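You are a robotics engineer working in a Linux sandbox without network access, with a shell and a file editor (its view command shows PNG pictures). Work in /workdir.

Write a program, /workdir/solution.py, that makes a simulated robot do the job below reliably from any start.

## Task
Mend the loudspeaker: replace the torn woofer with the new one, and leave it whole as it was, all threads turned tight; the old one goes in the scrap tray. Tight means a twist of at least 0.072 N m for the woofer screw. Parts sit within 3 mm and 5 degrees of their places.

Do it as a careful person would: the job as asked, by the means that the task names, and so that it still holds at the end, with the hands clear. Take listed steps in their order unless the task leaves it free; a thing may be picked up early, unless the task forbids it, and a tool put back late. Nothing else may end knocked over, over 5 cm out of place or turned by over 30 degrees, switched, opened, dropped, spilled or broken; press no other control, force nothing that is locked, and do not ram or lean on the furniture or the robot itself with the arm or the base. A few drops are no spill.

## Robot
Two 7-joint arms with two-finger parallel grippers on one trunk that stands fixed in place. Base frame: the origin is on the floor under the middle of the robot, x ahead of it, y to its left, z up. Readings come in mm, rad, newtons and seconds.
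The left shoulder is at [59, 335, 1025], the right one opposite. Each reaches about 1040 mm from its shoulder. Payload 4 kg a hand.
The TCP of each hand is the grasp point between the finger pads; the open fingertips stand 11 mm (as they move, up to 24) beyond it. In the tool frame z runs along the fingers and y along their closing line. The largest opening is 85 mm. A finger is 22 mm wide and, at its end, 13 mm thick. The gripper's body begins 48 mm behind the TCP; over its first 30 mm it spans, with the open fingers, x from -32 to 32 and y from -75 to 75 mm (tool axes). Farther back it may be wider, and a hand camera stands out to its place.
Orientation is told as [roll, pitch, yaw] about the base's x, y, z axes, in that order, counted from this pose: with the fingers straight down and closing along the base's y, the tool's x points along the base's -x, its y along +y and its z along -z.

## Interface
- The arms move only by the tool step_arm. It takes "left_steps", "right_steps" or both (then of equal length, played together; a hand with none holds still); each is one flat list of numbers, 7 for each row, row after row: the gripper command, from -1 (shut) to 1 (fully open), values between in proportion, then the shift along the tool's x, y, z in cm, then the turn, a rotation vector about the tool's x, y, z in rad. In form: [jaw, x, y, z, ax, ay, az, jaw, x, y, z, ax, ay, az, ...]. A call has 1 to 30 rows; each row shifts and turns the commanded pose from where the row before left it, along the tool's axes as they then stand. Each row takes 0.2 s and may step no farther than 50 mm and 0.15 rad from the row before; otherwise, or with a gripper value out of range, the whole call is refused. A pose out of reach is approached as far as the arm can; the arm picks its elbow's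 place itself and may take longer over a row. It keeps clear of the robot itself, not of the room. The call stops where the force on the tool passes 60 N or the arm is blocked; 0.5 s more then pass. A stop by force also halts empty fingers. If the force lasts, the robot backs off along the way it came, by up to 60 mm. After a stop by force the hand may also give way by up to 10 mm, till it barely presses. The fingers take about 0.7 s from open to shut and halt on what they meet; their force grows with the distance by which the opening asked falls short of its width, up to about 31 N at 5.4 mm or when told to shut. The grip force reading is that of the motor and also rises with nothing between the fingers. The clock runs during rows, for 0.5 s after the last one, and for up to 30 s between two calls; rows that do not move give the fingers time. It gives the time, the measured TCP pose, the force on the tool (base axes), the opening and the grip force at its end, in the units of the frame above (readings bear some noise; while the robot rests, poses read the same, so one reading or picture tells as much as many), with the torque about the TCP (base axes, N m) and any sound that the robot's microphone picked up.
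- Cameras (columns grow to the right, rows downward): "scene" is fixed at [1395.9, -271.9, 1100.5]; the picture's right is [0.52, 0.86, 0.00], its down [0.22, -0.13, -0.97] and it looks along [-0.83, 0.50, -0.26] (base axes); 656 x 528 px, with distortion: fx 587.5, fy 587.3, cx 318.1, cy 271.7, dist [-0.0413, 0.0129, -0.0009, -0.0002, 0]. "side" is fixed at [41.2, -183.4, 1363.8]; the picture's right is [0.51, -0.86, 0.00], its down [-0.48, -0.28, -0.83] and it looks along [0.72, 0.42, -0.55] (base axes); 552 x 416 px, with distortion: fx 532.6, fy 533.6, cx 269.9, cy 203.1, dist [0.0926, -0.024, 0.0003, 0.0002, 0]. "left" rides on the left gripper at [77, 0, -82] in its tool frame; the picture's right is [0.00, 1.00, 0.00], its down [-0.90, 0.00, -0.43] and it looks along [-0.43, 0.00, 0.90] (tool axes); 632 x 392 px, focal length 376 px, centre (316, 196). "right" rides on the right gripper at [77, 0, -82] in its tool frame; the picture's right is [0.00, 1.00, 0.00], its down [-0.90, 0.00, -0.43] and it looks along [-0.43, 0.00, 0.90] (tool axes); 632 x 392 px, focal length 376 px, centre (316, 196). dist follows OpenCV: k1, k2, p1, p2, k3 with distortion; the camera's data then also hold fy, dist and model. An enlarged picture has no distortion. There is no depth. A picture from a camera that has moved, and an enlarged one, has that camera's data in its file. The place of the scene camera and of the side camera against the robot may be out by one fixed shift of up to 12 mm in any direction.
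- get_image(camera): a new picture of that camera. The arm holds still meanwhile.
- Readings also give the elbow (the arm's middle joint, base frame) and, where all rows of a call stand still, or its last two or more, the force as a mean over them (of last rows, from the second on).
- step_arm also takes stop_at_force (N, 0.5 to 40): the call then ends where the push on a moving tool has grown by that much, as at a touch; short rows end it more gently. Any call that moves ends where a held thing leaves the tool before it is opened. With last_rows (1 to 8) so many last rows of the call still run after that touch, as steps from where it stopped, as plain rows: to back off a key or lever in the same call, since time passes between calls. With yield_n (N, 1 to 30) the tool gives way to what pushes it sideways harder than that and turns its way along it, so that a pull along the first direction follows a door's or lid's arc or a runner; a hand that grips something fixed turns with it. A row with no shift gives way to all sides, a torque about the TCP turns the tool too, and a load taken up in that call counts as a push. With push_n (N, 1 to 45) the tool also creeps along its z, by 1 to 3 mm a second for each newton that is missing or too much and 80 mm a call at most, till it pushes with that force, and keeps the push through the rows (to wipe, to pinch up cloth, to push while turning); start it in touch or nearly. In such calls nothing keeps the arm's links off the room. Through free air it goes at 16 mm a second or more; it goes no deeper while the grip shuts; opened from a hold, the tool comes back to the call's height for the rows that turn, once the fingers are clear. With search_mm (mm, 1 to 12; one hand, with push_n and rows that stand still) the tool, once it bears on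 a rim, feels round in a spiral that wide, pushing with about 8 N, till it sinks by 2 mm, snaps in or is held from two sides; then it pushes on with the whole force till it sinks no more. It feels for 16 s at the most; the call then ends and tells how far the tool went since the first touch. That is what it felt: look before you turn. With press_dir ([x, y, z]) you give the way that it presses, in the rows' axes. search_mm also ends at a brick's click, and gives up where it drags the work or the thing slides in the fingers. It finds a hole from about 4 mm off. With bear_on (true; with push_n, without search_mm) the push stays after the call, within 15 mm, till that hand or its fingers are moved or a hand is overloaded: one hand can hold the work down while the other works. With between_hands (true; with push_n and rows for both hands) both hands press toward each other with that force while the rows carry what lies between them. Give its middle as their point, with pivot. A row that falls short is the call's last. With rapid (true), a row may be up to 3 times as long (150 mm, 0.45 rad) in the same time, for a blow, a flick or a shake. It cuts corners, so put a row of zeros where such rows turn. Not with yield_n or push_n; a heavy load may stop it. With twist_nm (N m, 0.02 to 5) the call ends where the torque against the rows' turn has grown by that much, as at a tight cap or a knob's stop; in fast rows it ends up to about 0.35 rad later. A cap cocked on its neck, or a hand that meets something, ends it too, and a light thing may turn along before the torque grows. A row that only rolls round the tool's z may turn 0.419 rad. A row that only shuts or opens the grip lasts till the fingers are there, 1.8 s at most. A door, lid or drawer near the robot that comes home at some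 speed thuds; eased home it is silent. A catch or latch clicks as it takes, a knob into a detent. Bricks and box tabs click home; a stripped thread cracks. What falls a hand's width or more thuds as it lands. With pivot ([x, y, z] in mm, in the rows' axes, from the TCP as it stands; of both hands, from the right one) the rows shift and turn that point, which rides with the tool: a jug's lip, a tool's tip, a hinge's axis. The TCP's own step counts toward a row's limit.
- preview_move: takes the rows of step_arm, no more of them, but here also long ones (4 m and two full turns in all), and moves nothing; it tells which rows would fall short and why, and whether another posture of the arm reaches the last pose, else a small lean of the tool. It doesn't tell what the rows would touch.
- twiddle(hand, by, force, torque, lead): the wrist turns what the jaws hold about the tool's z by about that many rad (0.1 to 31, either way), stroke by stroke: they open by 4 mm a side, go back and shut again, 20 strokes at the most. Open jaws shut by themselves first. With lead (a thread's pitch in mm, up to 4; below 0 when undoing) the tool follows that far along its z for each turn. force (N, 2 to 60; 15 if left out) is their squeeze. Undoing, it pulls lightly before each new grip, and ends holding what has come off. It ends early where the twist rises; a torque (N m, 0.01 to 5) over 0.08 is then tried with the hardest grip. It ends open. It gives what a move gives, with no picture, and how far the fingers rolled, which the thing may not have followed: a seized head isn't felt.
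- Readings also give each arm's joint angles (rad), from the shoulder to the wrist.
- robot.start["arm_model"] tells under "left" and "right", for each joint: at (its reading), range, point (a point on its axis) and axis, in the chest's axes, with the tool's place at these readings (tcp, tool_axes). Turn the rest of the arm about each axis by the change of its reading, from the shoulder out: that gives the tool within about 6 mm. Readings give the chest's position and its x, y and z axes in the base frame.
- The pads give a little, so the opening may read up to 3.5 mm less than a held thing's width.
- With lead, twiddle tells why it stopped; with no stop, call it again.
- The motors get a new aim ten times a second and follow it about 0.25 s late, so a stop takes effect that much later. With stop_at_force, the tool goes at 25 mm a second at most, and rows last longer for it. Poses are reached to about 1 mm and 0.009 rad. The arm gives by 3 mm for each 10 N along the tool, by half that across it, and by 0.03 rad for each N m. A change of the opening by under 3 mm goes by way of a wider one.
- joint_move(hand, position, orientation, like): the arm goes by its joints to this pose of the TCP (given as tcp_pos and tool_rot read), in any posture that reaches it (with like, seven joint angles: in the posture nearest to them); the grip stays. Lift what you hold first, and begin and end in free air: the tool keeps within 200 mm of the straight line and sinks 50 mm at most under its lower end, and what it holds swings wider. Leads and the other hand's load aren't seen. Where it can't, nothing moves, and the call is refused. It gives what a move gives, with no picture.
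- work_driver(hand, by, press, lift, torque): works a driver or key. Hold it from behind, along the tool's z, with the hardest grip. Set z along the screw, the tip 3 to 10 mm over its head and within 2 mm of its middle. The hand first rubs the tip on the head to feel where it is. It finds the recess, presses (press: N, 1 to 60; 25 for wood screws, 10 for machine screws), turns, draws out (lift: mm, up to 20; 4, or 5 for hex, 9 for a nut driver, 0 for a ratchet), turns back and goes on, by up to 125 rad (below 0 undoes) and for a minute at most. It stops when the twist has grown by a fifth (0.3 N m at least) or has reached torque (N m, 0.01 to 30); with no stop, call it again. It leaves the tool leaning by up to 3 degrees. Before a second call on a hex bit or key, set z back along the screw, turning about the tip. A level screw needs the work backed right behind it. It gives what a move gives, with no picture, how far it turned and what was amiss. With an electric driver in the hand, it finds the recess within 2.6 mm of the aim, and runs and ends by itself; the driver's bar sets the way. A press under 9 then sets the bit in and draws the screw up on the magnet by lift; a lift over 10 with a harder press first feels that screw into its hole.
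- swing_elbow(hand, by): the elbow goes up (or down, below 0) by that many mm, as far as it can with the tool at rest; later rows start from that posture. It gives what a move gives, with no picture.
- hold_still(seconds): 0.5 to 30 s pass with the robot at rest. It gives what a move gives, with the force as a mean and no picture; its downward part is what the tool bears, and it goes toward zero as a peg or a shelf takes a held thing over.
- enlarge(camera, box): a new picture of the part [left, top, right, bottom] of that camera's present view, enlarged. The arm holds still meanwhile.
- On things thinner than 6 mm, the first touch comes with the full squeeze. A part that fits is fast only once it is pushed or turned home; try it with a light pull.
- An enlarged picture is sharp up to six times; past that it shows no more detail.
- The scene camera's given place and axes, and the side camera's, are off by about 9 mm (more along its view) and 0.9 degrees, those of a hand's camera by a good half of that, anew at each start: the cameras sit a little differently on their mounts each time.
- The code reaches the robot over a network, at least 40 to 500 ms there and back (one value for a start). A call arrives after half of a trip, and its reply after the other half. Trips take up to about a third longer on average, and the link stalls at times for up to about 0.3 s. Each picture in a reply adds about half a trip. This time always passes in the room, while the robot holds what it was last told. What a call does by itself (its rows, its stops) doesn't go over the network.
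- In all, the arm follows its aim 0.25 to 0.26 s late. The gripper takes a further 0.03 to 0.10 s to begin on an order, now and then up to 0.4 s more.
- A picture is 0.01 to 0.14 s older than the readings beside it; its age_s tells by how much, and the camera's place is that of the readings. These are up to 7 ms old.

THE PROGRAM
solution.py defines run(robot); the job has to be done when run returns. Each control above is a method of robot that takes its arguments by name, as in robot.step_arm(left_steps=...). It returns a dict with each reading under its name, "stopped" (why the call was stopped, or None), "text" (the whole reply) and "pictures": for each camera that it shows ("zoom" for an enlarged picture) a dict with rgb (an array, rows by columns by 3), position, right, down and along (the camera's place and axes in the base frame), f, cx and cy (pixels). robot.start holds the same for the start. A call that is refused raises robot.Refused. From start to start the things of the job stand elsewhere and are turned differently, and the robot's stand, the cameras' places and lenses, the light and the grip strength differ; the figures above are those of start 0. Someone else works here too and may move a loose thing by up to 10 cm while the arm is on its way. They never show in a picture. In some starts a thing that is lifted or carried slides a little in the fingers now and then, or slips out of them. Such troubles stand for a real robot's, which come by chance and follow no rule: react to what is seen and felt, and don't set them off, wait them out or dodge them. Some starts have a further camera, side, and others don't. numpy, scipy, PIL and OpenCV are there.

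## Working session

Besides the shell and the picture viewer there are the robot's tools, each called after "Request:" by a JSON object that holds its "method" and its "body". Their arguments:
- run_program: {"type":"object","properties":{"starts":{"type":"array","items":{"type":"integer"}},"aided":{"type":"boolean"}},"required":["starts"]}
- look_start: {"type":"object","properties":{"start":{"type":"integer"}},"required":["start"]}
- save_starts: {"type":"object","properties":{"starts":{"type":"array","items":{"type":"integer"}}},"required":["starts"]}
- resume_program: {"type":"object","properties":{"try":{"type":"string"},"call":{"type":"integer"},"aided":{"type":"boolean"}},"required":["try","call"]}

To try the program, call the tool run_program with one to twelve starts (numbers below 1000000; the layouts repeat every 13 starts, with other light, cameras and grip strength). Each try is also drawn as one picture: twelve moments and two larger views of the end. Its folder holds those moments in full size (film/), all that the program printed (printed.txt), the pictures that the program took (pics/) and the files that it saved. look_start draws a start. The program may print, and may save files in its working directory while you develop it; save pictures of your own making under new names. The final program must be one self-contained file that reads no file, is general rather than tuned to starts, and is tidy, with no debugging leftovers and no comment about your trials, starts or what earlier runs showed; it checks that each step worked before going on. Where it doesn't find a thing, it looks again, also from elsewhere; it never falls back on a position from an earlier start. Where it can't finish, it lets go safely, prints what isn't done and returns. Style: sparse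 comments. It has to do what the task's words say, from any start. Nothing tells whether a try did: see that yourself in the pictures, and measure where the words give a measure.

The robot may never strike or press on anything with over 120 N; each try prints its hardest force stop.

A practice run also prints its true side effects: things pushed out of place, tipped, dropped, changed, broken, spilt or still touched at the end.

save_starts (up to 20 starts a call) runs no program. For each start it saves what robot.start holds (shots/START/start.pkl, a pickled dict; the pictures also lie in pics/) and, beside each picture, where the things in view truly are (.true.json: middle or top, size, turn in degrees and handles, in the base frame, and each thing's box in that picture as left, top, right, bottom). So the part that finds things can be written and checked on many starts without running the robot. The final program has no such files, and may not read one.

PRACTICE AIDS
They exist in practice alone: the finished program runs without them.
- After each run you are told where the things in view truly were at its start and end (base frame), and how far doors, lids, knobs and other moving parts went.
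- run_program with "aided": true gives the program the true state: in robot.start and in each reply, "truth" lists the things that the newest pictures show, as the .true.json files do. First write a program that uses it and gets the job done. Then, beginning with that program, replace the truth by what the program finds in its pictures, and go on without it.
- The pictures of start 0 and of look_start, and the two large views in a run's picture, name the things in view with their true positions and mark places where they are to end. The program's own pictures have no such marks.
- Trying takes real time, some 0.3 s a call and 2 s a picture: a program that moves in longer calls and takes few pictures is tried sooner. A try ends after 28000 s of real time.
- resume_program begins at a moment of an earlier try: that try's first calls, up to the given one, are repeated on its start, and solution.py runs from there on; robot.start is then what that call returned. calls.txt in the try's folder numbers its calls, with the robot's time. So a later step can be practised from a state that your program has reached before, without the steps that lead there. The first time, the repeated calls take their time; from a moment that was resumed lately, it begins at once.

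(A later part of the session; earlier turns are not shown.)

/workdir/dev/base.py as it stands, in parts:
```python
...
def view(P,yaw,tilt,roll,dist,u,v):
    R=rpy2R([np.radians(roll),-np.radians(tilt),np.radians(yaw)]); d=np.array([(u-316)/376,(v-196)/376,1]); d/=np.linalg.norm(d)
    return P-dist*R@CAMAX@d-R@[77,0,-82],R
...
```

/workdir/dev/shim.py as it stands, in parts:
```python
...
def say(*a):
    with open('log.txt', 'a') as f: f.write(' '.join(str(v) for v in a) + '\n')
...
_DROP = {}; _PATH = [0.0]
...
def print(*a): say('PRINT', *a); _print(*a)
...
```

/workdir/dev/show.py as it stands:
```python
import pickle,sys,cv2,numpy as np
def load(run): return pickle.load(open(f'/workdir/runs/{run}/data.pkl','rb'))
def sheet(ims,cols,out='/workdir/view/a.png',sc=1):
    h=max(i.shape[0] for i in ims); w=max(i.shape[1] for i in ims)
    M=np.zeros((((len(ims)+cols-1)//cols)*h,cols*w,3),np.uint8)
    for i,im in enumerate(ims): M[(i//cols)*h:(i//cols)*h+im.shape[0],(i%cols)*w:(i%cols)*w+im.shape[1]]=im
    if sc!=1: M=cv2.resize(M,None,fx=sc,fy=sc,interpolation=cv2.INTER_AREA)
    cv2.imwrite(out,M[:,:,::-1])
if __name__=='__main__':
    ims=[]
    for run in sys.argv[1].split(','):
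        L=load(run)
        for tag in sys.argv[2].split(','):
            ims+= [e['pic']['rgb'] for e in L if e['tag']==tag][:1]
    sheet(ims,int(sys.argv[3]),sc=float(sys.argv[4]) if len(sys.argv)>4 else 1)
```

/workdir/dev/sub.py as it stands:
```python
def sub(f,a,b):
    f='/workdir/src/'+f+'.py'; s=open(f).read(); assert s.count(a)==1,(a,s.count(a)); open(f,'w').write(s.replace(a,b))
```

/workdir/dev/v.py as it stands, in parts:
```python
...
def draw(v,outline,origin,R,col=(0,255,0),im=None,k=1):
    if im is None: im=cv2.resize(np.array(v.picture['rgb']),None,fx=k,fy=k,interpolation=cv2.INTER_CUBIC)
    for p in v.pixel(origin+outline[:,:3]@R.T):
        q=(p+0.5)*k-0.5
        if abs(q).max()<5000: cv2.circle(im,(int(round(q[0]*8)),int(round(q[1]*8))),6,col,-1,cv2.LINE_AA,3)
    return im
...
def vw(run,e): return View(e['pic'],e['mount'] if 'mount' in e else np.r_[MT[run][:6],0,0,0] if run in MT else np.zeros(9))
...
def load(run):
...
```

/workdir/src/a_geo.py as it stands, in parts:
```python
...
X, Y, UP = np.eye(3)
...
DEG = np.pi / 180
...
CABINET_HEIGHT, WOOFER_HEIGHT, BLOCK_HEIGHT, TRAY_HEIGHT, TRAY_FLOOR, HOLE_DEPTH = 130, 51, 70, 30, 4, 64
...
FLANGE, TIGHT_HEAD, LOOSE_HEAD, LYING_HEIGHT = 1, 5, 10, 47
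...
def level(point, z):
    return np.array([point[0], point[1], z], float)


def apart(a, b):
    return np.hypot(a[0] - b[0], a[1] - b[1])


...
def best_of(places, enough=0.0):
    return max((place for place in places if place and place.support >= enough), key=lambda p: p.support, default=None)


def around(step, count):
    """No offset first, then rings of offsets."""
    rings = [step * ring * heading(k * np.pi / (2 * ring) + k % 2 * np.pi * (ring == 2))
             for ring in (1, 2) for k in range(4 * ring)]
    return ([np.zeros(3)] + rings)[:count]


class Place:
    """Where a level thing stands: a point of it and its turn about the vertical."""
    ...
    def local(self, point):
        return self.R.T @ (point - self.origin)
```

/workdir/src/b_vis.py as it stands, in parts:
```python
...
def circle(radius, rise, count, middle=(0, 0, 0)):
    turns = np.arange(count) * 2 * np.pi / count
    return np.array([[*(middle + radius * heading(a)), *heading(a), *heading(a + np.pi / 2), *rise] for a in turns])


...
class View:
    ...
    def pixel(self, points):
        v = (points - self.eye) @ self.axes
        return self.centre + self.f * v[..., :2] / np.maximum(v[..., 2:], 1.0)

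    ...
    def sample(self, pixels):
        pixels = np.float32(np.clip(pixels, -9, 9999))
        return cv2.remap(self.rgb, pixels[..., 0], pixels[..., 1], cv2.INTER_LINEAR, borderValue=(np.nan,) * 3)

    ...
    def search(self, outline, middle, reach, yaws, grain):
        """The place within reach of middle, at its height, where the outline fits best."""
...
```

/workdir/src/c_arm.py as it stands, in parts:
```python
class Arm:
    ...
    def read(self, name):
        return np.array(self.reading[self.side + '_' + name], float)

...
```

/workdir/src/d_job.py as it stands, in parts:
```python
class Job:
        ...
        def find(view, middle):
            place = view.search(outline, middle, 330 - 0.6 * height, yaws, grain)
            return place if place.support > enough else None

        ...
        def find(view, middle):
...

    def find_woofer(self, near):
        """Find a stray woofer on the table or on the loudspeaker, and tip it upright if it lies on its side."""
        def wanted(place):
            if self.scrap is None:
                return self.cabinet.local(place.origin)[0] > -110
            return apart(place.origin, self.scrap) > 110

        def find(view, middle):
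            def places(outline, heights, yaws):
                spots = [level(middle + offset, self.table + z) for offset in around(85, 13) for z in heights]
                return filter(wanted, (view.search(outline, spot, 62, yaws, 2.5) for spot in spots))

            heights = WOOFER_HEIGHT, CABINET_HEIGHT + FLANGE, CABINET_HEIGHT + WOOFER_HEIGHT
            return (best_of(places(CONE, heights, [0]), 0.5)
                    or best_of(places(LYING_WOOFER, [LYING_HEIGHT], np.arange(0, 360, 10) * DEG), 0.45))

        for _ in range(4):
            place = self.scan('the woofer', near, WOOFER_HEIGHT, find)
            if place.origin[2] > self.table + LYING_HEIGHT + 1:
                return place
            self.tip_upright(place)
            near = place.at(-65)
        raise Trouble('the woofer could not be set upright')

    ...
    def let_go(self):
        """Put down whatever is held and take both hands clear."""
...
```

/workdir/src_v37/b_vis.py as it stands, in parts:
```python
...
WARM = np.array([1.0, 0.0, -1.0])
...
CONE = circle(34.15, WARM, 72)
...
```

```bash
cd /workdir; cat dev/shim.py; echo ------; cat dev/x5.py; echo ------; cat dev/w5.py; echo -----; cat dev/v.py; echo ----; cat dev/build.sh dev/lg.sh dev/sub.py; ls runs; nproc
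```

```text
# ---------------------------------------------------------------- debug shim
import sys, pickle, time, traceback
np.set_printoptions(suppress=True, precision=2, linewidth=220)
_T = {}; _S = []; _N = [0, 0.0]; _JOB = []
def say(*a):
    with open('log.txt', 'a') as f: f.write(' '.join(str(v) for v in a) + '\n')
def _stack():
    f = sys._getframe(1); names = []
    while f:
        n = f.f_code.co_name
        if hasattr(Job, n) and not n.startswith('_') and n not in ('mend', 'picture', 'enlarged', 'travel', 'find_bearings', 'drive_screws', 'undo_screws', 'take_out_screws', 'put_in_screws', 'tighten_screws'): names.append(n)
        f = f.f_back
    return '/'.join(names[::-1])
def _learn(rep):
    sc = [t for t in rep.get('truth') or [] if t['name'] == 'woofer screw']
    if 'truth' in rep: _S[:] = sc
    for t in rep.get('truth') or []:
        o = _T.get(t['name']); j = _JOB[0] if _JOB else None
        if o and 'centre' in t and t['name'] in ('spare loudspeaker', 'tool block', 'scrap tray', 'cross screwdriver', 'leaflet', 'screw stand', 'new woofer', 'torn woofer', 'electric cross screwdriver') and 'centre' in o:
            d = np.array(t['centre']) - o['centre']; held = j and j.hand.holding and j.hand.holding in t['name'] and t['name'] != 'cross screwdriver'
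            if (np.linalg.norm(d) > 1.5 or abs(t['tilt'] - o['tilt']) > 2) and not held and 'woofer' + 'x' not in t['name']: say('#MOVED', t['name'], t['centre'], d, t['yaw'], 'tilt', t['tilt'], 'since', o['n'])
        _T[t['name']] = dict(t, n=_N[0])
_DROP = {}; _PATH = [0.0]
def _inject(s, name, kw):
    """practice only: open the fingers by themselves after a set path with a thing in the hand"""
    j = _JOB[0] if _JOB else None
    if not j or name != 'step_arm' or 'left_steps' not in kw: return kw
    what = j.hand.holding
    if not what or not _DROP.get(what) or len(kw) > 1: return kw
    rows = np.reshape(kw['left_steps'], (-1, 7)).copy(); path = np.cumsum(10 * np.linalg.norm(rows[:, 1:4], axis=1))
    if path[-1] < _DROP[what][0]:
        _DROP[what][0] -= path[-1]; return kw
    k = int(np.argmax(path >= _DROP[what].pop(0)))
    rows = rows[:k + 2]; rows[k:, 0] = (s.last['left_width'] + 14) / 42.5 - 1
    rows = np.vstack([rows[:25], [[rows[-1, 0], 0, 0, 0, 0, 0, 0]], [[-1, 0, 0, 0, 0, 0, 0]] * 4])
    if k > 23: rows[23:26, 0] = (s.last['left_width'] + 14) / 42.5 - 1
    say('#DROP', what, 'row', k)
    return dict(left_steps=[float(v) for v in rows.ravel()])
class Spy:
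    def __init__(s, robot): s.r = robot; s.start = robot.start; s.Refused = robot.Refused; s.last = robot.start; _learn(robot.start)
    def __getattr__(s, name):
        def call(**kw):
            kw = _inject(s, name, kw)
            rep = getattr(s.r, name)(**kw); _N[0] += 1; _learn(rep); tag = _stack()
            if 'left_tcp_pos' in rep:
                s.last = rep; _N[1] = rep['clock']; side = 'right' if 'right_steps' in kw else kw.get('hand', 'left')
                m = [l[:150] for l in rep['text'].split('\n') if l and not l.startswith(('left_', 'right_', 'chest', 'clock', 'truth')) and 'allow a turn' not in l]
                m = ['TOUCH' if 'changed by as much' in l else 'TWIST ' + l[:18] if 'torque grew' in l else l for l in m]
                o = {k: v for k, v in kw.items() if not k.endswith('_steps') and k != 'press_dir'}
                say(' ', _N[0], '%.0f' % rep['clock'], tag, side[0], len(kw.get(side + '_steps', [])) // 7, o or '', np.array(rep[side + '_tcp_pos']), 'F', np.array(rep[side + '_force']), 'Tz', rep[side + '_torque'][2], 'w', rep[side + '_width'], 'j %.2f %.2f' % tuple(rep[side + '_joint angles'][3::3]), '!! ' + str(m) if m else '')
            else:
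                j = _JOB[0]; pic = list(rep['pictures'].values())[0]; pic = dict(pic, rgb=cv2.imencode('.png', pic['rgb'])[1])
                with open('data.pkl', 'ab') as f:
                    pickle.dump(dict(n=_N[0], tag=tag, kind=name, pic=pic, truth=rep.get('truth'), mount=j.mount, table=j.table, cabinet=j.cabinet and (j.cabinet.origin, j.cabinet.yaw), read={k: v for k, v in s.last.items() if k.startswith(('left_', 'right_'))}), f)
                say(' ', _N[0], name, tag)
            return rep
        return call
def _wrap(cls, name, after):
    inner = getattr(cls, name)
    def outer(s, *a, **k):
        r = inner(s, *a, **k)
        try: after(s, r, *a, **k)
        except Exception as e: say('shim', name, repr(e))
        return r
    setattr(cls, name, outer)
def _name(o): return next((k for k, v in globals().items() if v is o), '?')
def _cab(j, r, *a, **k):
    t = _T.get('spare loudspeaker')
    if not t: return say('# cabinet', j.cabinet.origin, '%.2f' % (j.cabinet.yaw / DEG), 'sup %.2f' % j.cabinet.support)
    t = _T['spare loudspeaker']; c = Place(level(t['centre'], 870), t['yaw'] * DEG).at(0, -40)
    say('# cabinet', j.cabinet.origin, '%.2f' % (j.cabinet.yaw / DEG), 'sup %.2f' % j.cabinet.support, 'err', j.cabinet.origin - c, t['yaw'], 'screws', [((j.cabinet.R.T @ (s['centre'] - j.cabinet.origin)).round(1).tolist(), s['tilt']) for s in _S])
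def _drv(j, r, view):
    t = _T.get('electric cross screwdriver shaft'); tip = view.in_room(j.tip, j.driver_axes)[0]
    say('# driver', j.tip, j.driver_axes[:, 2], 'err', tip - t['pivot'] if t and t['n'] == _N[0] else None)
def _wfr(j, r, view, held):
    o, R = view.in_room(*r)
    if not _T: return say('# woofer', r[0], 'moved', r[0] - held[0], 'tilt', R[:2, 2] / DEG)
    t = min((_T[n] for n in ('new woofer', 'torn woofer') if n in _T), key=lambda t: np.linalg.norm(t['centre'] - o))
    say('# woofer', r[0], 'moved', r[0] - held[0], 'tilt', R[:2, 2] / DEG, 'err', o - t['centre'] - 18 * UP, t['tilt'], 'yaw %.1f' % (np.arctan2(R[1, 0], R[0, 0]) / DEG), t['yaw'])
def _press(a, r, *x, **k):
    j = _JOB[0]; tip = a.at(j.tip); c = j.cabinet; q = c.R.T @ (tip - c.origin); q[:2] -= 39 * np.sign(q[:2]); say('#    tip', q)
def _put(a, r, point, target, *x, **k): say('#    put miss', a.at(point) - target)
_wrap(Job, 'measure_driver', _drv); _wrap(Arm, 'press', _press); _wrap(Job, 'find_cabinet', _cab); _wrap(Job, 'measure_woofer', _wfr); _wrap(Arm, 'put', _put)
_wrap(Job, 'calibrate', lambda j, r: say('# mount', j.mount * [1, 1, 1, 1e3, 1e3, 1e3, 1, 1, 1], 'table %.2f' % j.table))
_wrap(Job, 'feed', lambda j, r, point, goal, *a: say('# feed', r, j.hand.at(point) - goal))
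_wrap(View, 'search', lambda v, r, o, *a: say('# search', _name(o), r.origin, '%.1f' % (r.yaw / DEG), 'sup %.2f' % r.support))
_wrap(View, 'settle', lambda v, r, o, *a: say('#    settle', _name(o), r.origin, '%.1f' % (r.yaw / DEG), 'sup %.2f' % r.support) if sys._getframe(2).f_code.co_name != 'search' else None)
_wrap(View, 'settle_free', lambda v, r, o, *a: say('#    free', _name(o), r[0], 'sup %.2f' % r[2]))
def _head(j, r, head, *a):
    t = min(_S, key=lambda t: np.linalg.norm(t['centre'] - head)) if _S else None
    say('# head', None if r is None else (r - head)[:2], 'true', t and (t['centre'] - head + 8 * UP, t['tilt'], t['yaw']))
_wrap(Job, 'see_head', _head)
_wrap(Job, '__init__', lambda j, r, *a: _JOB.insert(0, j))
_run = run
_print = print
def print(*a): say('PRINT', *a); _print(*a)
def run(robot):
    try: _run(Spy(robot))
    except Exception: say(traceback.format_exc()); raise
------


def _survey(j, near):
    hand = j.hand; j.hand.set_jaw(60)
    say('#AT', hand.pose()[0])
    for dx, dy, turn, lean in ((0, 0, 0.5, 0), (-60, -60, 1.6, 10), (40, 40, 3.14, 10)):
        middle = np.array([near[0] + dx, near[1] + dy, j.table + 50])
        R = attitude(radial(middle) + turn, lean * DEG, radial(middle))
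        with suppress(Trouble):
            j.travel(j.viewpoint(middle, R, 400, row=140), slack=200); j.picture()
    for n in ('new woofer', 'torn woofer', 'electric cross screwdriver', 'electric cross screwdriver shaft'):
        t = _T.get(n); say('#TRUE', n, t and {k: t[k] for k in t if k in ('centre', 'tilt', 'yaw', 'pivot', 'n')})
Job.survey = _survey
def _r(robot):
    j = Job(robot); rng = np.random.default_rng(int(abs(robot.start['left_tcp_pos'][0] * 1000 + robot.start['right_tcp_pos'][1] * 10)))
    j.find_bearings(); j.undo_screws(); j.take_out_screws()
    for what, step, span in (('woofer', j.scrap_old_woofer, (20, 330)), ('woofer', j.fit_new_woofer, (40, 420)), ('driver', j.undo_screws, (80, 750))):
        _DROP[what] = [rng.uniform(*span)]; say('#PLAN', step.__name__, _DROP)
        try: step()
        except Slipped as e: j.survey(j.hand.pose()[0])
        except Trouble as e:
            say('#TROUBLE', e); j.let_go()
_run = _r
------
exec(open('/workdir/dev/v.py').read())
for s in (0,1,2,3,5,6,10,12,17,20,22):
  o=[]
  for e in [e for e in load('038_start%d'%s) if e['tag']==''][:6]:
    v=vw('',e); mid=v.eye+(v.axes@[0,-56/376,1])*400
    P=[v.search(CONE,level(mid+q,e['table']+z),62,[0],2.5) for q in around(85,13) for z in (51,131,181)]
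    ts=[t for t in e['truth'] if t['name'] in('new woofer','torn woofer') and t['tilt']<10]
    def good(p): return [t for t in ts if np.linalg.norm(p.origin-t['centre']-18*UP)<9]
    o.append('%s|F%.2f'%(','.join('%s%d:%.2f'%(t['name'][0],t['centre'][2]-722,max([p.support for p in P if t in good(p)]+[0])) for t in ts if apart(t['centre'],mid)<170),max(p.support for p in P if not good(p))))
  print(s,'  '.join(o))
-----
import sys,pickle,glob,time; sys.path.insert(0,'/workdir/dev')
from show import load,sheet
for f in sorted(glob.glob('/workdir/src/[a-c]_*.py')): exec(open(f).read())
np.set_printoptions(suppress=True,precision=2,linewidth=200)
R16=['016_start%d'%i for i in (13,14,15,16,17,18,19,20,21,22,24)]
def tr(e,name):
    for t in e['truth'] or []:
        if t['name']==name: return t
def toolpose(e,side='left'):
    r=e['read']; return np.array(r[side+'_tcp_pos']),Rotation.from_euler('xyz',r[side+'_tool_rot']).as_matrix()@FLIP
def tags(L,*t): return [e for e in L if e['tag'] in t]
def flat(v,place,reach,grain):
    s=np.arange(-round(reach/grain),round(reach/grain)+1)*grain
    P=place.origin+s[None,:,None]*place.R[:,0]+s[::-1,None,None]*place.R[:,1]
    return np.uint8(np.nan_to_num(v.sample(v.pixel(P))))
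def draw(v,outline,origin,R,col=(0,255,0),im=None,k=1):
    if im is None: im=cv2.resize(np.array(v.picture['rgb']),None,fx=k,fy=k,interpolation=cv2.INTER_CUBIC)
    for p in v.pixel(origin+outline[:,:3]@R.T):
        q=(p+0.5)*k-0.5
        if abs(q).max()<5000: cv2.circle(im,(int(round(q[0]*8)),int(round(q[1]*8))),6,col,-1,cv2.LINE_AA,3)
    return im
MT=pickle.load(open('/workdir/dev/mounts.pkl','rb'))
def vw(run,e): return View(e['pic'],e['mount'] if 'mount' in e else np.r_[MT[run][:6],0,0,0] if run in MT else np.zeros(9))
def tplace(e,name,z):
    t=tr(e,name); return Place(level(t.get('centre',t.get('top')),z),t['yaw']*DEG)
def grid(im,reach,grain,step):
    im=im.copy(); n=round(reach/grain)
    for s in np.arange(-(reach//step)*step,reach+1e-6,step):
        k=int(round(s/grain))+n
        im[k,::6]=(0,255,0); im[::6,k]=(0,255,0)
    return im
def dpose(e):
    s=tr(e,'electric cross screwdriver shaft'); d=tr(e,'electric cross screwdriver')
    if not s or not d: return None
    tip=np.array(s['pivot']); z=np.array(d['centre'])-tip; z/=np.linalg.norm(z); x=heading(d['yaw']*DEG); x-=z*(x@z); x/=np.linalg.norm(x)
    return tip,np.array([x,np.cross(z,x),z]).T
def moved(o,d): o=o.copy(); o[:,:3]+=d; return o

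def load(run):
    out=[]
    with open(f'/workdir/runs/{run}/data.pkl','rb') as f:
        while True:
            try: e=pickle.load(f)
            except EOFError: break
            if isinstance(e,list): return e
            e['pic']['rgb']=cv2.imdecode(e['pic']['rgb'],1); out.append(e)
    return out
----
#!/bin/bash
cd /workdir
cat src/[a-z]_*.py > solution.py
[ "$1" = debug ] && cat dev/shim.py >> solution.py
[ -n "$2" ] && cat "$2" >> solution.py
python -c "import runpy; runpy.run_path('solution.py')" && wc -l solution.py
#!/bin/bash
# lg.sh run from to : compact log between call numbers
awk -v a=$2 -v b=$3 '/^  [0-9]+ /{n=$1} n>=a && n<=b' /workdir/runs/$1/log.txt | sed -E 's/  +/ /g; s/\[ /[/g; s/ \]/]/g; s/stop_at_force/saf/; s/\x27//g; s/ screws \[\(/ S (/' | cut -c1-${4:-190}
def sub(f,a,b):
    f='/workdir/src/'+f+'.py'; s=open(f).read(); assert s.count(a)==1,(a,s.count(a)); open(f,'w').write(s.replace(a,b))
002_start0
003_start0
004_start0
005_start0
006_start0
007_start0
008_start0
009_start10
010_start10
010_start3
010_start5
011_start0
012_start0
013_start0
014_start0
015_start1
015_start2
016_start13
016_start14
016_start15
016_start16
016_start17
016_start18
016_start19
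016_start20
016_start21
016_start22
016_start24
016_start25
017_start1
017_start12
017_start6
018_start1
019_start1
019_start6
020_start0
020_start1
021_start0
021_start1
022_start1
023_start1
024_start27
024_start28
024_start29
024_start30
024_start31
024_start32
025_start29
025_start33
025_start34
025_start35
025_start36
025_start37
025_start38
025_start44
026_start46
026_start47
026_start48
026_start49
026_start50
026_start51
026_start52
026_start53
026_start54
026_start55
026_start56
026_start58
027_start1
028_start68
028_start71
028_start75
028_start76
029_start0
029_start67
029_start68
029_start71
029_start75
029_start76
030_start0
030_start67
030_start68
030_start71
030_start75
030_start76
031_start0
031_start33
031_start58
032_start0
032_start33
033_start0
033_start10
033_start11
033_start12
033_start2
033_start5
034_start101
034_start102
034_start103
034_start104
034_start105
034_start106
034_start107
034_start108
034_start109
034_start110
034_start111
034_start112
035_start111
036_start105
036_start106
036_start111
037_start113
037_start114
037_start115
037_start116
037_start117
037_start118
037_start119
037_start120
037_start121
037_start122
037_start123
037_start124
038_start0
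038_start1
038_start10
038_start11
038_start12
038_start17
038_start2
038_start20
038_start22
038_start3
038_start5
038_start6
2
```

```bash
cd /workdir; cat > dev/w6.py <<'EOF'
exec(open('/workdir/dev/v.py').read())
ims=[]
for s in (0,1,2,3,5,6,10,12,17,20,22):
  for e in [e for e in load('038_start%d'%s) if e['tag']==''][:6]:
    v=vw('',e); mid=v.eye+(v.axes@[0,-56/376,1])*400
    P=[v.search(CONE,level(mid+q,e['table']+z),62,[0],2.5) for q in around(85,13) for z in (51,131,181)]
    ts=[t for t in e['truth'] if t['name'] in('new woofer','torn woofer')]
    def good(p): return [t for t in ts if np.linalg.norm(p.origin-t['centre']-18*UP)<9 and t['tilt']<10]
    F=[p for p in P if not good(p)]
    f=max(F,key=lambda p:p.support)
    if f.support>0.45:
        c=Place(*e['cabinet'])
        print(s,e['n'],'%.2f'%f.support,f.origin,'cab',c.local(f.origin),[(t['name'][0],np.array(t['centre']),t['tilt']) for t in ts])
        im=draw(v,CONE,f.origin,f.R); cv2.putText(im,'%d %d %.2f z%d'%(s,e['n'],f.support,f.origin[2]-740),(5,20),0,0.7,(255,255,0),2); ims.append(im)
sheet(ims[:12],3)
EOF
python dev/w6.py
```

```text
0 188 0.50 [691.03 192.51 791.06] cab [ 24.92  47.62 -79.  ] [('n', array([462.,  99., 773.]), 0), ('t', array([667., 147., 856.]), 0)]
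0 207 0.56 [665.11 244.82 871.06] cab [  1.03 100.94   1.  ] [('n', array([526., 190., 781.]), 68), ('t', array([668., 147., 856.]), 0)]
2 207 0.69 [581.39  23.91 921.09] cab [-48.42   5.38  51.  ] [('n', array([346.,  27., 781.]), 68), ('t', array([890.,  -3., 785.]), 68)]
3 194 0.53 [681.07 206.28 871.35] cab [ -0.67 103.36   1.  ] [('n', array([503.,  65., 773.]), 0), ('t', array([930.,  66., 777.]), 161)]
3 197 0.51 [683.41 205.56 871.35] cab [  1.66 102.64   1.  ] [('n', array([503.,  65., 773.]), 0), ('t', array([930.,  66., 777.]), 161)]
3 216 0.61 [684.84 204.43 871.35] cab [  3.21 101.32   1.  ] [('n', array([574.,   2., 781.]), 68), ('t', array([930.,  66., 777.]), 161)]
5 182 0.51 [ 585.64 -292.62  871.26] cab [  26.68 -227.59    1.  ] [('n', array([325., -67., 773.]), 0), ('t', array([566., -68., 855.]), 2)]
5 184 0.57 [568.54  38.78 871.26] cab [ -0.86 103.1    1.  ] [('n', array([325., -67., 773.]), 0), ('t', array([566., -68., 855.]), 2)]
5 209 0.47 [568.67  38.42 871.26] cab [ -0.89 102.64   1.  ] [('n', array([ 632., -532.,   33.]), 161), ('t', array([566., -68., 855.]), 2)]
6 184 0.47 [664.63  83.74 791.02] cab [ 25.52  44.19 -79.  ] [('n', array([441.,  21., 773.]), 0), ('t', array([640.,  40., 856.]), 0)]
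6 206 0.56 [639.2  142.44 871.02] cab [  0.46 102.97   1.  ] [('n', array([440., 104., 781.]), 68), ('t', array([640.,  40., 856.]), 0)]
10 198 0.64 [579.15  -9.71 920.64] cab [-59.99  16.35  51.  ] [('n', array([318., -18., 773.]), 0), ('t', array([863., -55., 787.]), 52)]
12 200 0.47 [652.65 287.43 870.79] cab [  1.62 101.9    1.  ] [('n', array([642., 186., 856.]), 0), ('t', array([809., 116., 777.]), 0)]
12 202 0.64 [651.1  289.38 870.79] cab [ -0.09 103.71   1.  ] [('n', array([642., 186., 856.]), 0), ('t', array([809., 116., 777.]), 0)]
17 198 0.50 [644.7  100.97 870.74] cab [  1.86 101.08   1.  ] [('n', array([581.,  -8., 903.]), 7), ('t', array([874.,  29., 785.]), 68)]
17 200 0.58 [644.32 101.88 870.74] cab [  1.33 101.92   1.  ] [('n', array([581.,  -8., 903.]), 7), ('t', array([874.,  29., 785.]), 68)]
20 187 0.61 [634.08 171.9  871.18] cab [  0.86 101.17   1.  ] [('n', array([397.,  51., 773.]), 0), ('t', array([623.,  72., 856.]), 0)]
```

View /workdir/view/a.png

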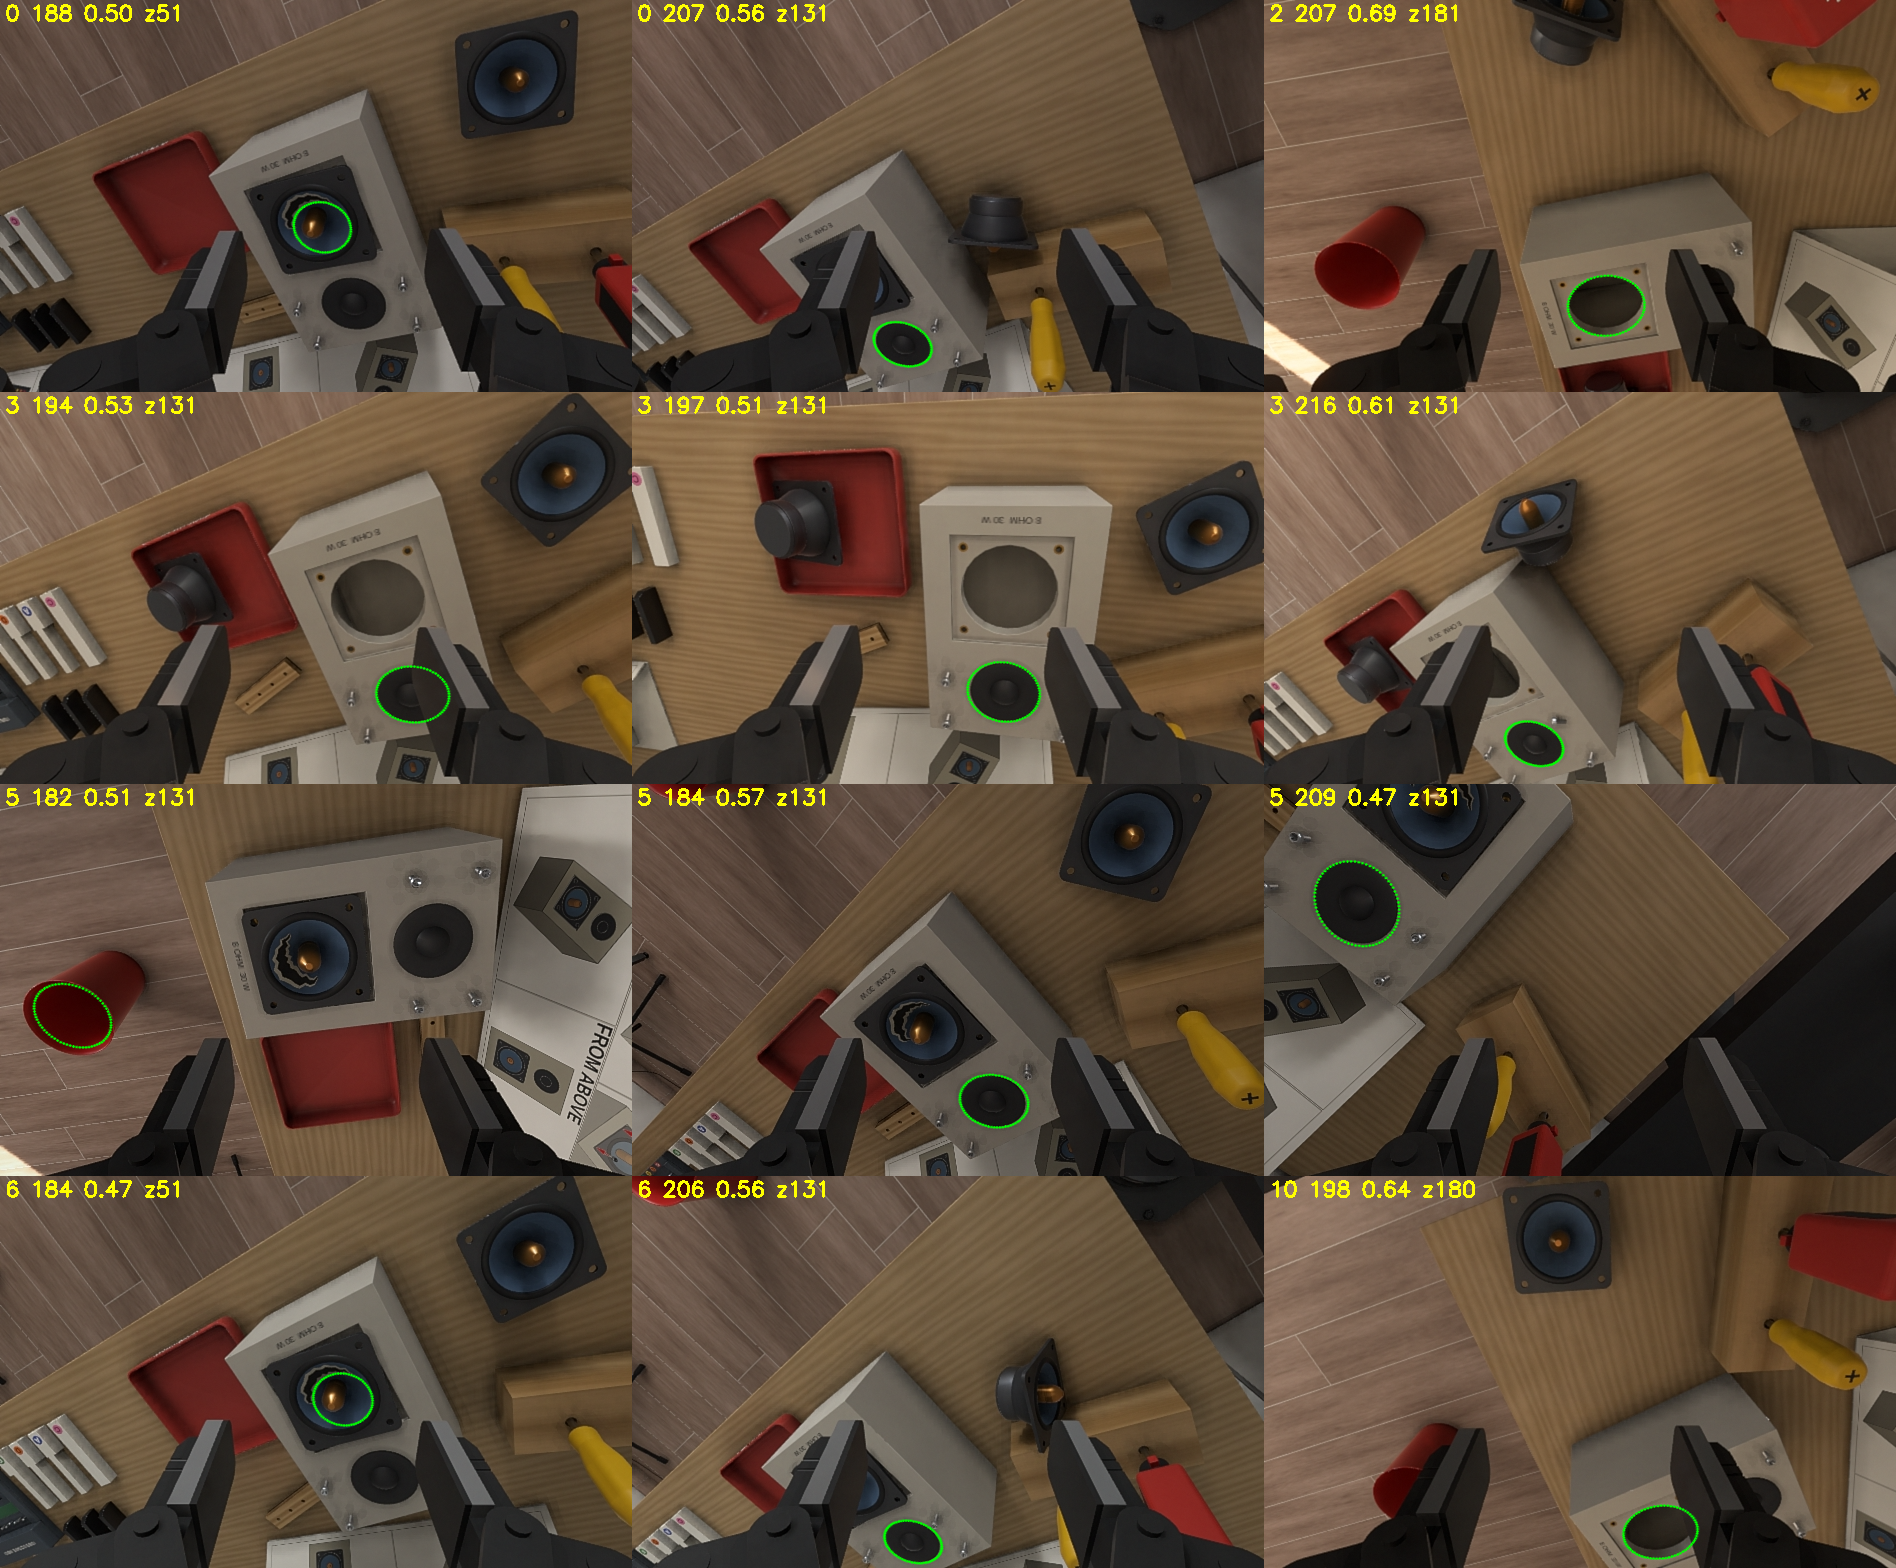

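```bash
cd /workdir; cat > dev/w7.py <<'EOF'
exec(open('/workdir/dev/v.py').read())
def blue(v,p):
    rgb=v.sample(v.pixel(p.origin+circle(28,WARM,36,(0,0,-3))[None,:,:3]))[0]
    r=(rgb[:,2]-rgb[:,0])/(rgb.mean(1)+5)
    return np.nanpercentile(r,60) if np.isfinite(r).any() else 0
T=[];Fs=[]
for s in (0,1,2,3,5,6,10,12,17,20,22):
  o=[]
  for e in [e for e in load('038_start%d'%s) if e['tag']==''][:6]:
    v=vw('',e); mid=v.eye+(v.axes@[0,-56/376,1])*400; c=Place(*e['cabinet'])
    P=[v.search(CONE,level(mid+q,e['table']+z),62,[0],2.5) for q in around(85,13) for z in (51,131,181)]
    ts=[t for t in e['truth'] if t['name'] in('new woofer','torn woofer') and t['tilt']<10]
    def good(p): return [t for t in ts if np.linalg.norm(p.origin-t['centre']-18*UP)<9]
    def plaus(p):
        x,y,z=c.local(p.origin); on=abs(x)<75 and abs(y-40)<115
        return not on if z<-30 else np.hypot(x,y)<8 if z<20 else on and np.hypot(x,y)>8
    for p in P:
        if p.support>0.4: (T if good(p) else Fs).append((s,e['n'],round(p.support,2),round(float(blue(v,p)),2),int(p.origin[2]-740),plaus(p)))
print('true',sorted(set(T),key=lambda a:a[3])[:15])
print('true implausible',[t for t in set(T) if not t[5]])
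print('false',sorted(set(Fs),key=lambda a:-a[3])[:15])
EOF
python dev/w7.py 2>&1 | sed 's/np.float64//g; s/np.True_/T/g; s/np.False_/F/g'
```

```text
true [(10, 202, (0.64), 0.3, 50, True), (10, 198, (0.69), 0.32, 50, True), (10, 200, (0.78), 0.32, 50, True), (10, 200, (0.83), 0.32, 50, True), (20, 205, (0.74), 0.33, 131, T), (3, 194, (0.9), 0.34, 51, True), (1, 200, (0.5), 0.35, 50, True), (1, 194, (0.51), 0.35, 50, True), (17, 202, (0.61), 0.36, 180, T), (1, 197, (0.49), 0.36, 50, True), (17, 198, (0.62), 0.36, 180, T), (20, 189, (0.62), 0.36, 131, T), (20, 189, (0.65), 0.36, 131, T), (17, 200, (0.4), 0.37, 180, T), (20, 209, (1.0), 0.37, 51, True)]
true implausible []
false [(6, 184, (0.47), 0.44, 51, False), (0, 188, (0.5), 0.44, 51, False), (20, 187, (0.5), 0.37, 51, False), (0, 188, (0.44), -0.03, 131, F), (6, 206, (0.56), -0.03, 131, F), (0, 207, (0.56), -0.03, 131, F), (6, 184, (0.43), -0.03, 131, F), (12, 204, (0.42), -0.06, 130, F), (12, 200, (0.46), -0.06, 130, F), (12, 200, (0.47), -0.06, 130, F), (12, 202, (0.64), -0.07, 130, F), (5, 182, (0.46), -0.07, 131, F), (5, 209, (0.47), -0.08, 131, F), (5, 184, (0.57), -0.08, 131, F), (5, 182, (0.42), -0.08, 131, F)]
```

```bash
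cd /workdir; python - <<'EOF'
exec(open('/workdir/dev/sub.py').read())
sub('d_job','''    def find_woofer(self, near):
        """Find a stray woofer on the table or on the loudspeaker, and tip it upright if it lies on its side."""
''','''    def woofer_stands(self, view, place):
        """A standing woofer shows its blue cone, at the height that fits what is under it."""
        x, y, z = self.cabinet.local(place.origin)
        ground = 0 if abs(x) < 75 and abs(y - 40) < 115 else -CABINET_HEIGHT
        height = FLANGE if np.hypot(x, y) < 8 else ground + WOOFER_HEIGHT
        red, _, blue = view.sample(view.pixel(place.origin + 0.8 * CONE[None, :, :3])).T
        return abs(z - height) < 5 and np.mean(blue > 1.15 * red) > 0.4

    def find_woofer(self, near):
        """Find a stray woofer on the table or on the loudspeaker, and tip it upright if it lies on its side."""
''')
sub('d_job','''            return (best_of(places(CONE, heights, [0]), 0.5)
                    or best_of(places(LYING_WOOFER, [LYING_HEIGHT], np.arange(0, 360, 10) * DEG), 0.45))
''','''            standing = best_of((place for place in places(CONE, heights, [0]) if self.woofer_stands(view, place)), 0.4)
            return standing or best_of(places(LYING_WOOFER, [LYING_HEIGHT], np.arange(0, 360, 10) * DEG), 0.45)
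''')
EOF
cat > dev/x6.py <<'EOF'


def _r(robot):
    j = Job(robot); rng = np.random.default_rng(int(abs(robot.start['left_tcp_pos'][0] * 1000 + robot.start['right_tcp_pos'][1] * 10)))
    steps = [j.find_bearings, j.undo_screws, j.take_out_screws, j.scrap_old_woofer, j.fit_new_woofer, j.put_in_screws, j.tighten_screws]
    try:
        for step in steps:
            _DROP['woofer'] = []
            if step == j.scrap_old_woofer and rng.random() < 0.5: _DROP['woofer'] = [rng.uniform(10, 110)]
            if step == j.fit_new_woofer: _DROP['woofer'] = [rng.uniform(30, 190)]
            say('#PLAN', step.__name__, _DROP)
            step()
        print('done')
    except (Trouble, robot.Refused) as e:
        print('stopped', e, step.__name__)
    j.let_go()
_run = _r
EOF
dev/build.sh debug dev/x6.py
cat > dev/w8.py <<'EOF'
exec(open('/workdir/dev/v.py').read())
exec(open('/workdir/src/d_job.py').read())
class J(Job):
    def __init__(s): pass
    def scan(s,name,near,h,find):
        t=time.time(); p=find(s.v,level(s.mid,s.table+h)); s.t=time.time()-t; s.p=p; raise Trouble
for s in (0,1,2,3,5,6,10,12,17,20,22):
  L=[e for e in load('038_start%d'%s) if e['tag']==''][:6]
  for k,e in enumerate(L):
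    j=J(); j.v=v=vw('',e); j.mid=v.eye+(v.axes@[0,-56/376,1])*400; j.cabinet=Place(*e['cabinet']); j.table=e['table']
    ts={t['name'][0]:t for t in e['truth'] if t['name'] in('new woofer','torn woofer')}
    j.scrap=None if k<3 else np.array(ts['t']['centre']) if 't' in ts else np.zeros(3)
    try: j.find_woofer(j.mid)
    except Trouble: pass
    t=ts.get('t' if k<3 else 'n')
    print(s,k,'%.1fs'%j.t,j.p and (j.p.origin.round(),round(j.p.support,2)),t and (t['centre'],t['tilt'],int(apart(t['centre'],j.mid))))
EOF
python dev/w8.py 2>&1 | sed 's/np.float64//g; s/array//g'
```

```text
1242 solution.py
0 0 1.9s (([667., 147., 871.]), (0.5)) ([667.0, 147.0, 856.0], 0, 60)
0 1 1.9s (([667., 148., 871.]), (0.58)) ([667.0, 147.0, 856.0], 0, 57)
0 2 1.8s (([667., 146., 871.]), (0.49)) ([667.0, 147.0, 856.0], 0, 86)
0 3 4.1s (([533., 205., 787.]), (0.59)) ([526.0, 190.0, 781.0], 68, 88)
0 4 4.0s None ([526.0, 190.0, 781.0], 68, 117)
0 5 4.1s (([534., 203., 787.]), (0.52)) ([526.0, 190.0, 781.0], 68, 77)
1 0 1.9s (([838.,  25., 791.]), (0.51)) ([838.0, 24.0, 777.0], 0, 45)
1 1 1.9s (([839.,  24., 791.]), (0.49)) ([838.0, 24.0, 777.0], 0, 20)
1 2 1.8s (([839.,  23., 791.]), (0.5)) ([838.0, 24.0, 777.0], 0, 17)
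1 3 4.0s (([425., 137., 787.]), (0.6)) ([428.0, 120.0, 781.0], 68, 121)
1 4 4.0s (([426., 136., 787.]), (0.47)) ([428.0, 120.0, 781.0], 68, 193)
1 5 3.9s (([429., 136., 787.]), (0.65)) ([428.0, 120.0, 781.0], 68, 94)
2 0 4.1s (([907.,  -0., 787.]), (0.48)) ([890.0, -3.0, 785.0], 68, 24)
2 1 4.2s None ([890.0, -3.0, 785.0], 68, 54)
2 2 4.0s None ([890.0, -3.0, 785.0], 68, 54)
2 3 4.2s (([330.,  35., 787.]), (0.51)) ([346.0, 27.0, 781.0], 68, 116)
2 4 4.3s None ([346.0, 27.0, 781.0], 68, 93)
2 5 4.2s (([331.,  34., 787.]), (0.65)) ([346.0, 27.0, 781.0], 68, 170)
3 0 3.9s None ([930.0, 66.0, 777.0], 161, 94)
3 1 4.1s None ([930.0, 66.0, 777.0], 161, 199)
3 2 4.7s None ([930.0, 66.0, 777.0], 161, 181)
3 3 4.5s (([570., -13., 787.]), (0.64)) ([574.0, 2.0, 781.0], 68, 84)
3 4 4.7s (([570., -12., 787.]), (0.6)) ([574.0, 2.0, 781.0], 68, 49)
3 5 5.0s None ([574.0, 2.0, 781.0], 68, 139)
5 0 1.7s (([566., -67., 871.]), (0.72)) ([566.0, -68.0, 855.0], 2, 7)
5 1 1.9s (([567., -68., 871.]), (0.81)) ([566.0, -68.0, 855.0], 2, 78)
5 2 1.9s (([566., -67., 871.]), (0.65)) ([566.0, -68.0, 855.0], 2, 63)
5 3 4.2s None ([632.0, -532.0, 33.0], 161, 490)
5 4 4.4s None ([632.0, -532.0, 33.0], 161, 483)
5 5 4.0s None ([632.0, -532.0, 33.0], 161, 518)
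6 0 1.9s (([640.,  41., 871.]), (0.5)) ([640.0, 40.0, 856.0], 0, 90)
6 1 2.2s (([640.,  42., 871.]), (0.6)) ([640.0, 40.0, 856.0], 0, 56)
6 2 2.1s (([640.,  39., 871.]), (0.54)) ([640.0, 40.0, 856.0], 0, 83)
6 3 4.5s (([425., 111., 787.]), (0.6)) ([440.0, 104.0, 781.0], 68, 108)
6 4 4.7s (([425., 110., 787.]), (0.52)) ([440.0, 104.0, 781.0], 68, 131)
6 5 4.6s (([425., 109., 787.]), (0.71)) ([440.0, 104.0, 781.0], 68, 111)
10 0 4.4s None ([863.0, -55.0, 787.0], 52, 34)
10 1 4.1s None ([863.0, -55.0, 787.0], 52, 10)
10 2 4.3s None ([863.0, -55.0, 787.0], 52, 11)
10 3 2.6s (([318., -18., 791.]), (0.69)) ([318.0, -18.0, 773.0], 0, 79)
10 4 1.9s (([318., -18., 791.]), (0.83)) ([318.0, -18.0, 773.0], 0, 69)
10 5 1.7s (([318., -19., 791.]), (0.64)) ([318.0, -18.0, 773.0], 0, 120)
12 0 2.1s (([809., 117., 791.]), (0.47)) ([809.0, 116.0, 777.0], 0, 66)
12 1 2.1s (([811., 116., 791.]), (0.56)) ([809.0, 116.0, 777.0], 0, 71)
12 2 2.0s (([810., 116., 791.]), (0.56)) ([809.0, 116.0, 777.0], 0, 52)
12 3 2.1s (([643., 187., 871.]), (0.54)) ([642.0, 186.0, 856.0], 0, 5)
12 4 1.9s (([644., 187., 871.]), (0.69)) ([642.0, 186.0, 856.0], 0, 81)
12 5 2.2s (([642., 186., 871.]), (0.57)) ([642.0, 186.0, 856.0], 0, 52)
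17 0 4.7s (([890.,  32., 787.]), (0.59)) ([874.0, 29.0, 785.0], 68, 81)
17 1 4.5s (([891.,  30., 787.]), (0.6)) ([874.0, 29.0, 785.0], 68, 78)
17 2 4.5s (([891.,  30., 787.]), (0.54)) ([874.0, 29.0, 785.0], 68, 76)
17 3 2.2s (([583.,  -9., 921.]), (0.62)) ([581.0, -8.0, 903.0], 7, 40)
17 4 2.3s (([584.,  -9., 921.]), (0.4)) ([581.0, -8.0, 903.0], 7, 55)
17 5 2.0s (([584.,  -9., 921.]), (0.61)) ([581.0, -8.0, 903.0], 7, 90)
20 0 2.1s (([623.,  72., 871.]), (0.6)) ([623.0, 72.0, 856.0], 0, 70)
20 1 2.2s (([623.,  73., 871.]), (0.68)) ([623.0, 72.0, 856.0], 0, 60)
20 2 2.0s (([622.,  72., 871.]), (0.65)) ([623.0, 72.0, 856.0], 0, 120)
20 3 1.7s (([464., -14., 791.]), (1.0)) ([464.0, -14.0, 773.0], 0, 73)
20 4 2.2s (([463., -14., 791.]), (1.0)) ([464.0, -14.0, 773.0], 0, 88)
20 5 2.1s (([465., -14., 791.]), (1.0)) ([464.0, -14.0, 773.0], 0, 113)
22 0 2.3s (([838., 131., 791.]), (0.49)) ([837.0, 132.0, 777.0], 0, 34)
22 1 2.0s (([838., 133., 791.]), (0.53)) ([837.0, 132.0, 777.0], 0, 107)
22 2 2.0s (([837., 133., 791.]), (0.49)) ([837.0, 132.0, 777.0], 0, 85)
22 3 1.9s (([451., 119., 791.]), (0.86)) ([452.0, 120.0, 773.0], 0, 33)
22 4 1.7s (([451., 119., 791.]), (0.88)) ([452.0, 120.0, 773.0], 0, 62)
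22 5 1.5s (([452., 120., 791.]), (0.83)) ([452.0, 120.0, 773.0], 0, 80)
```

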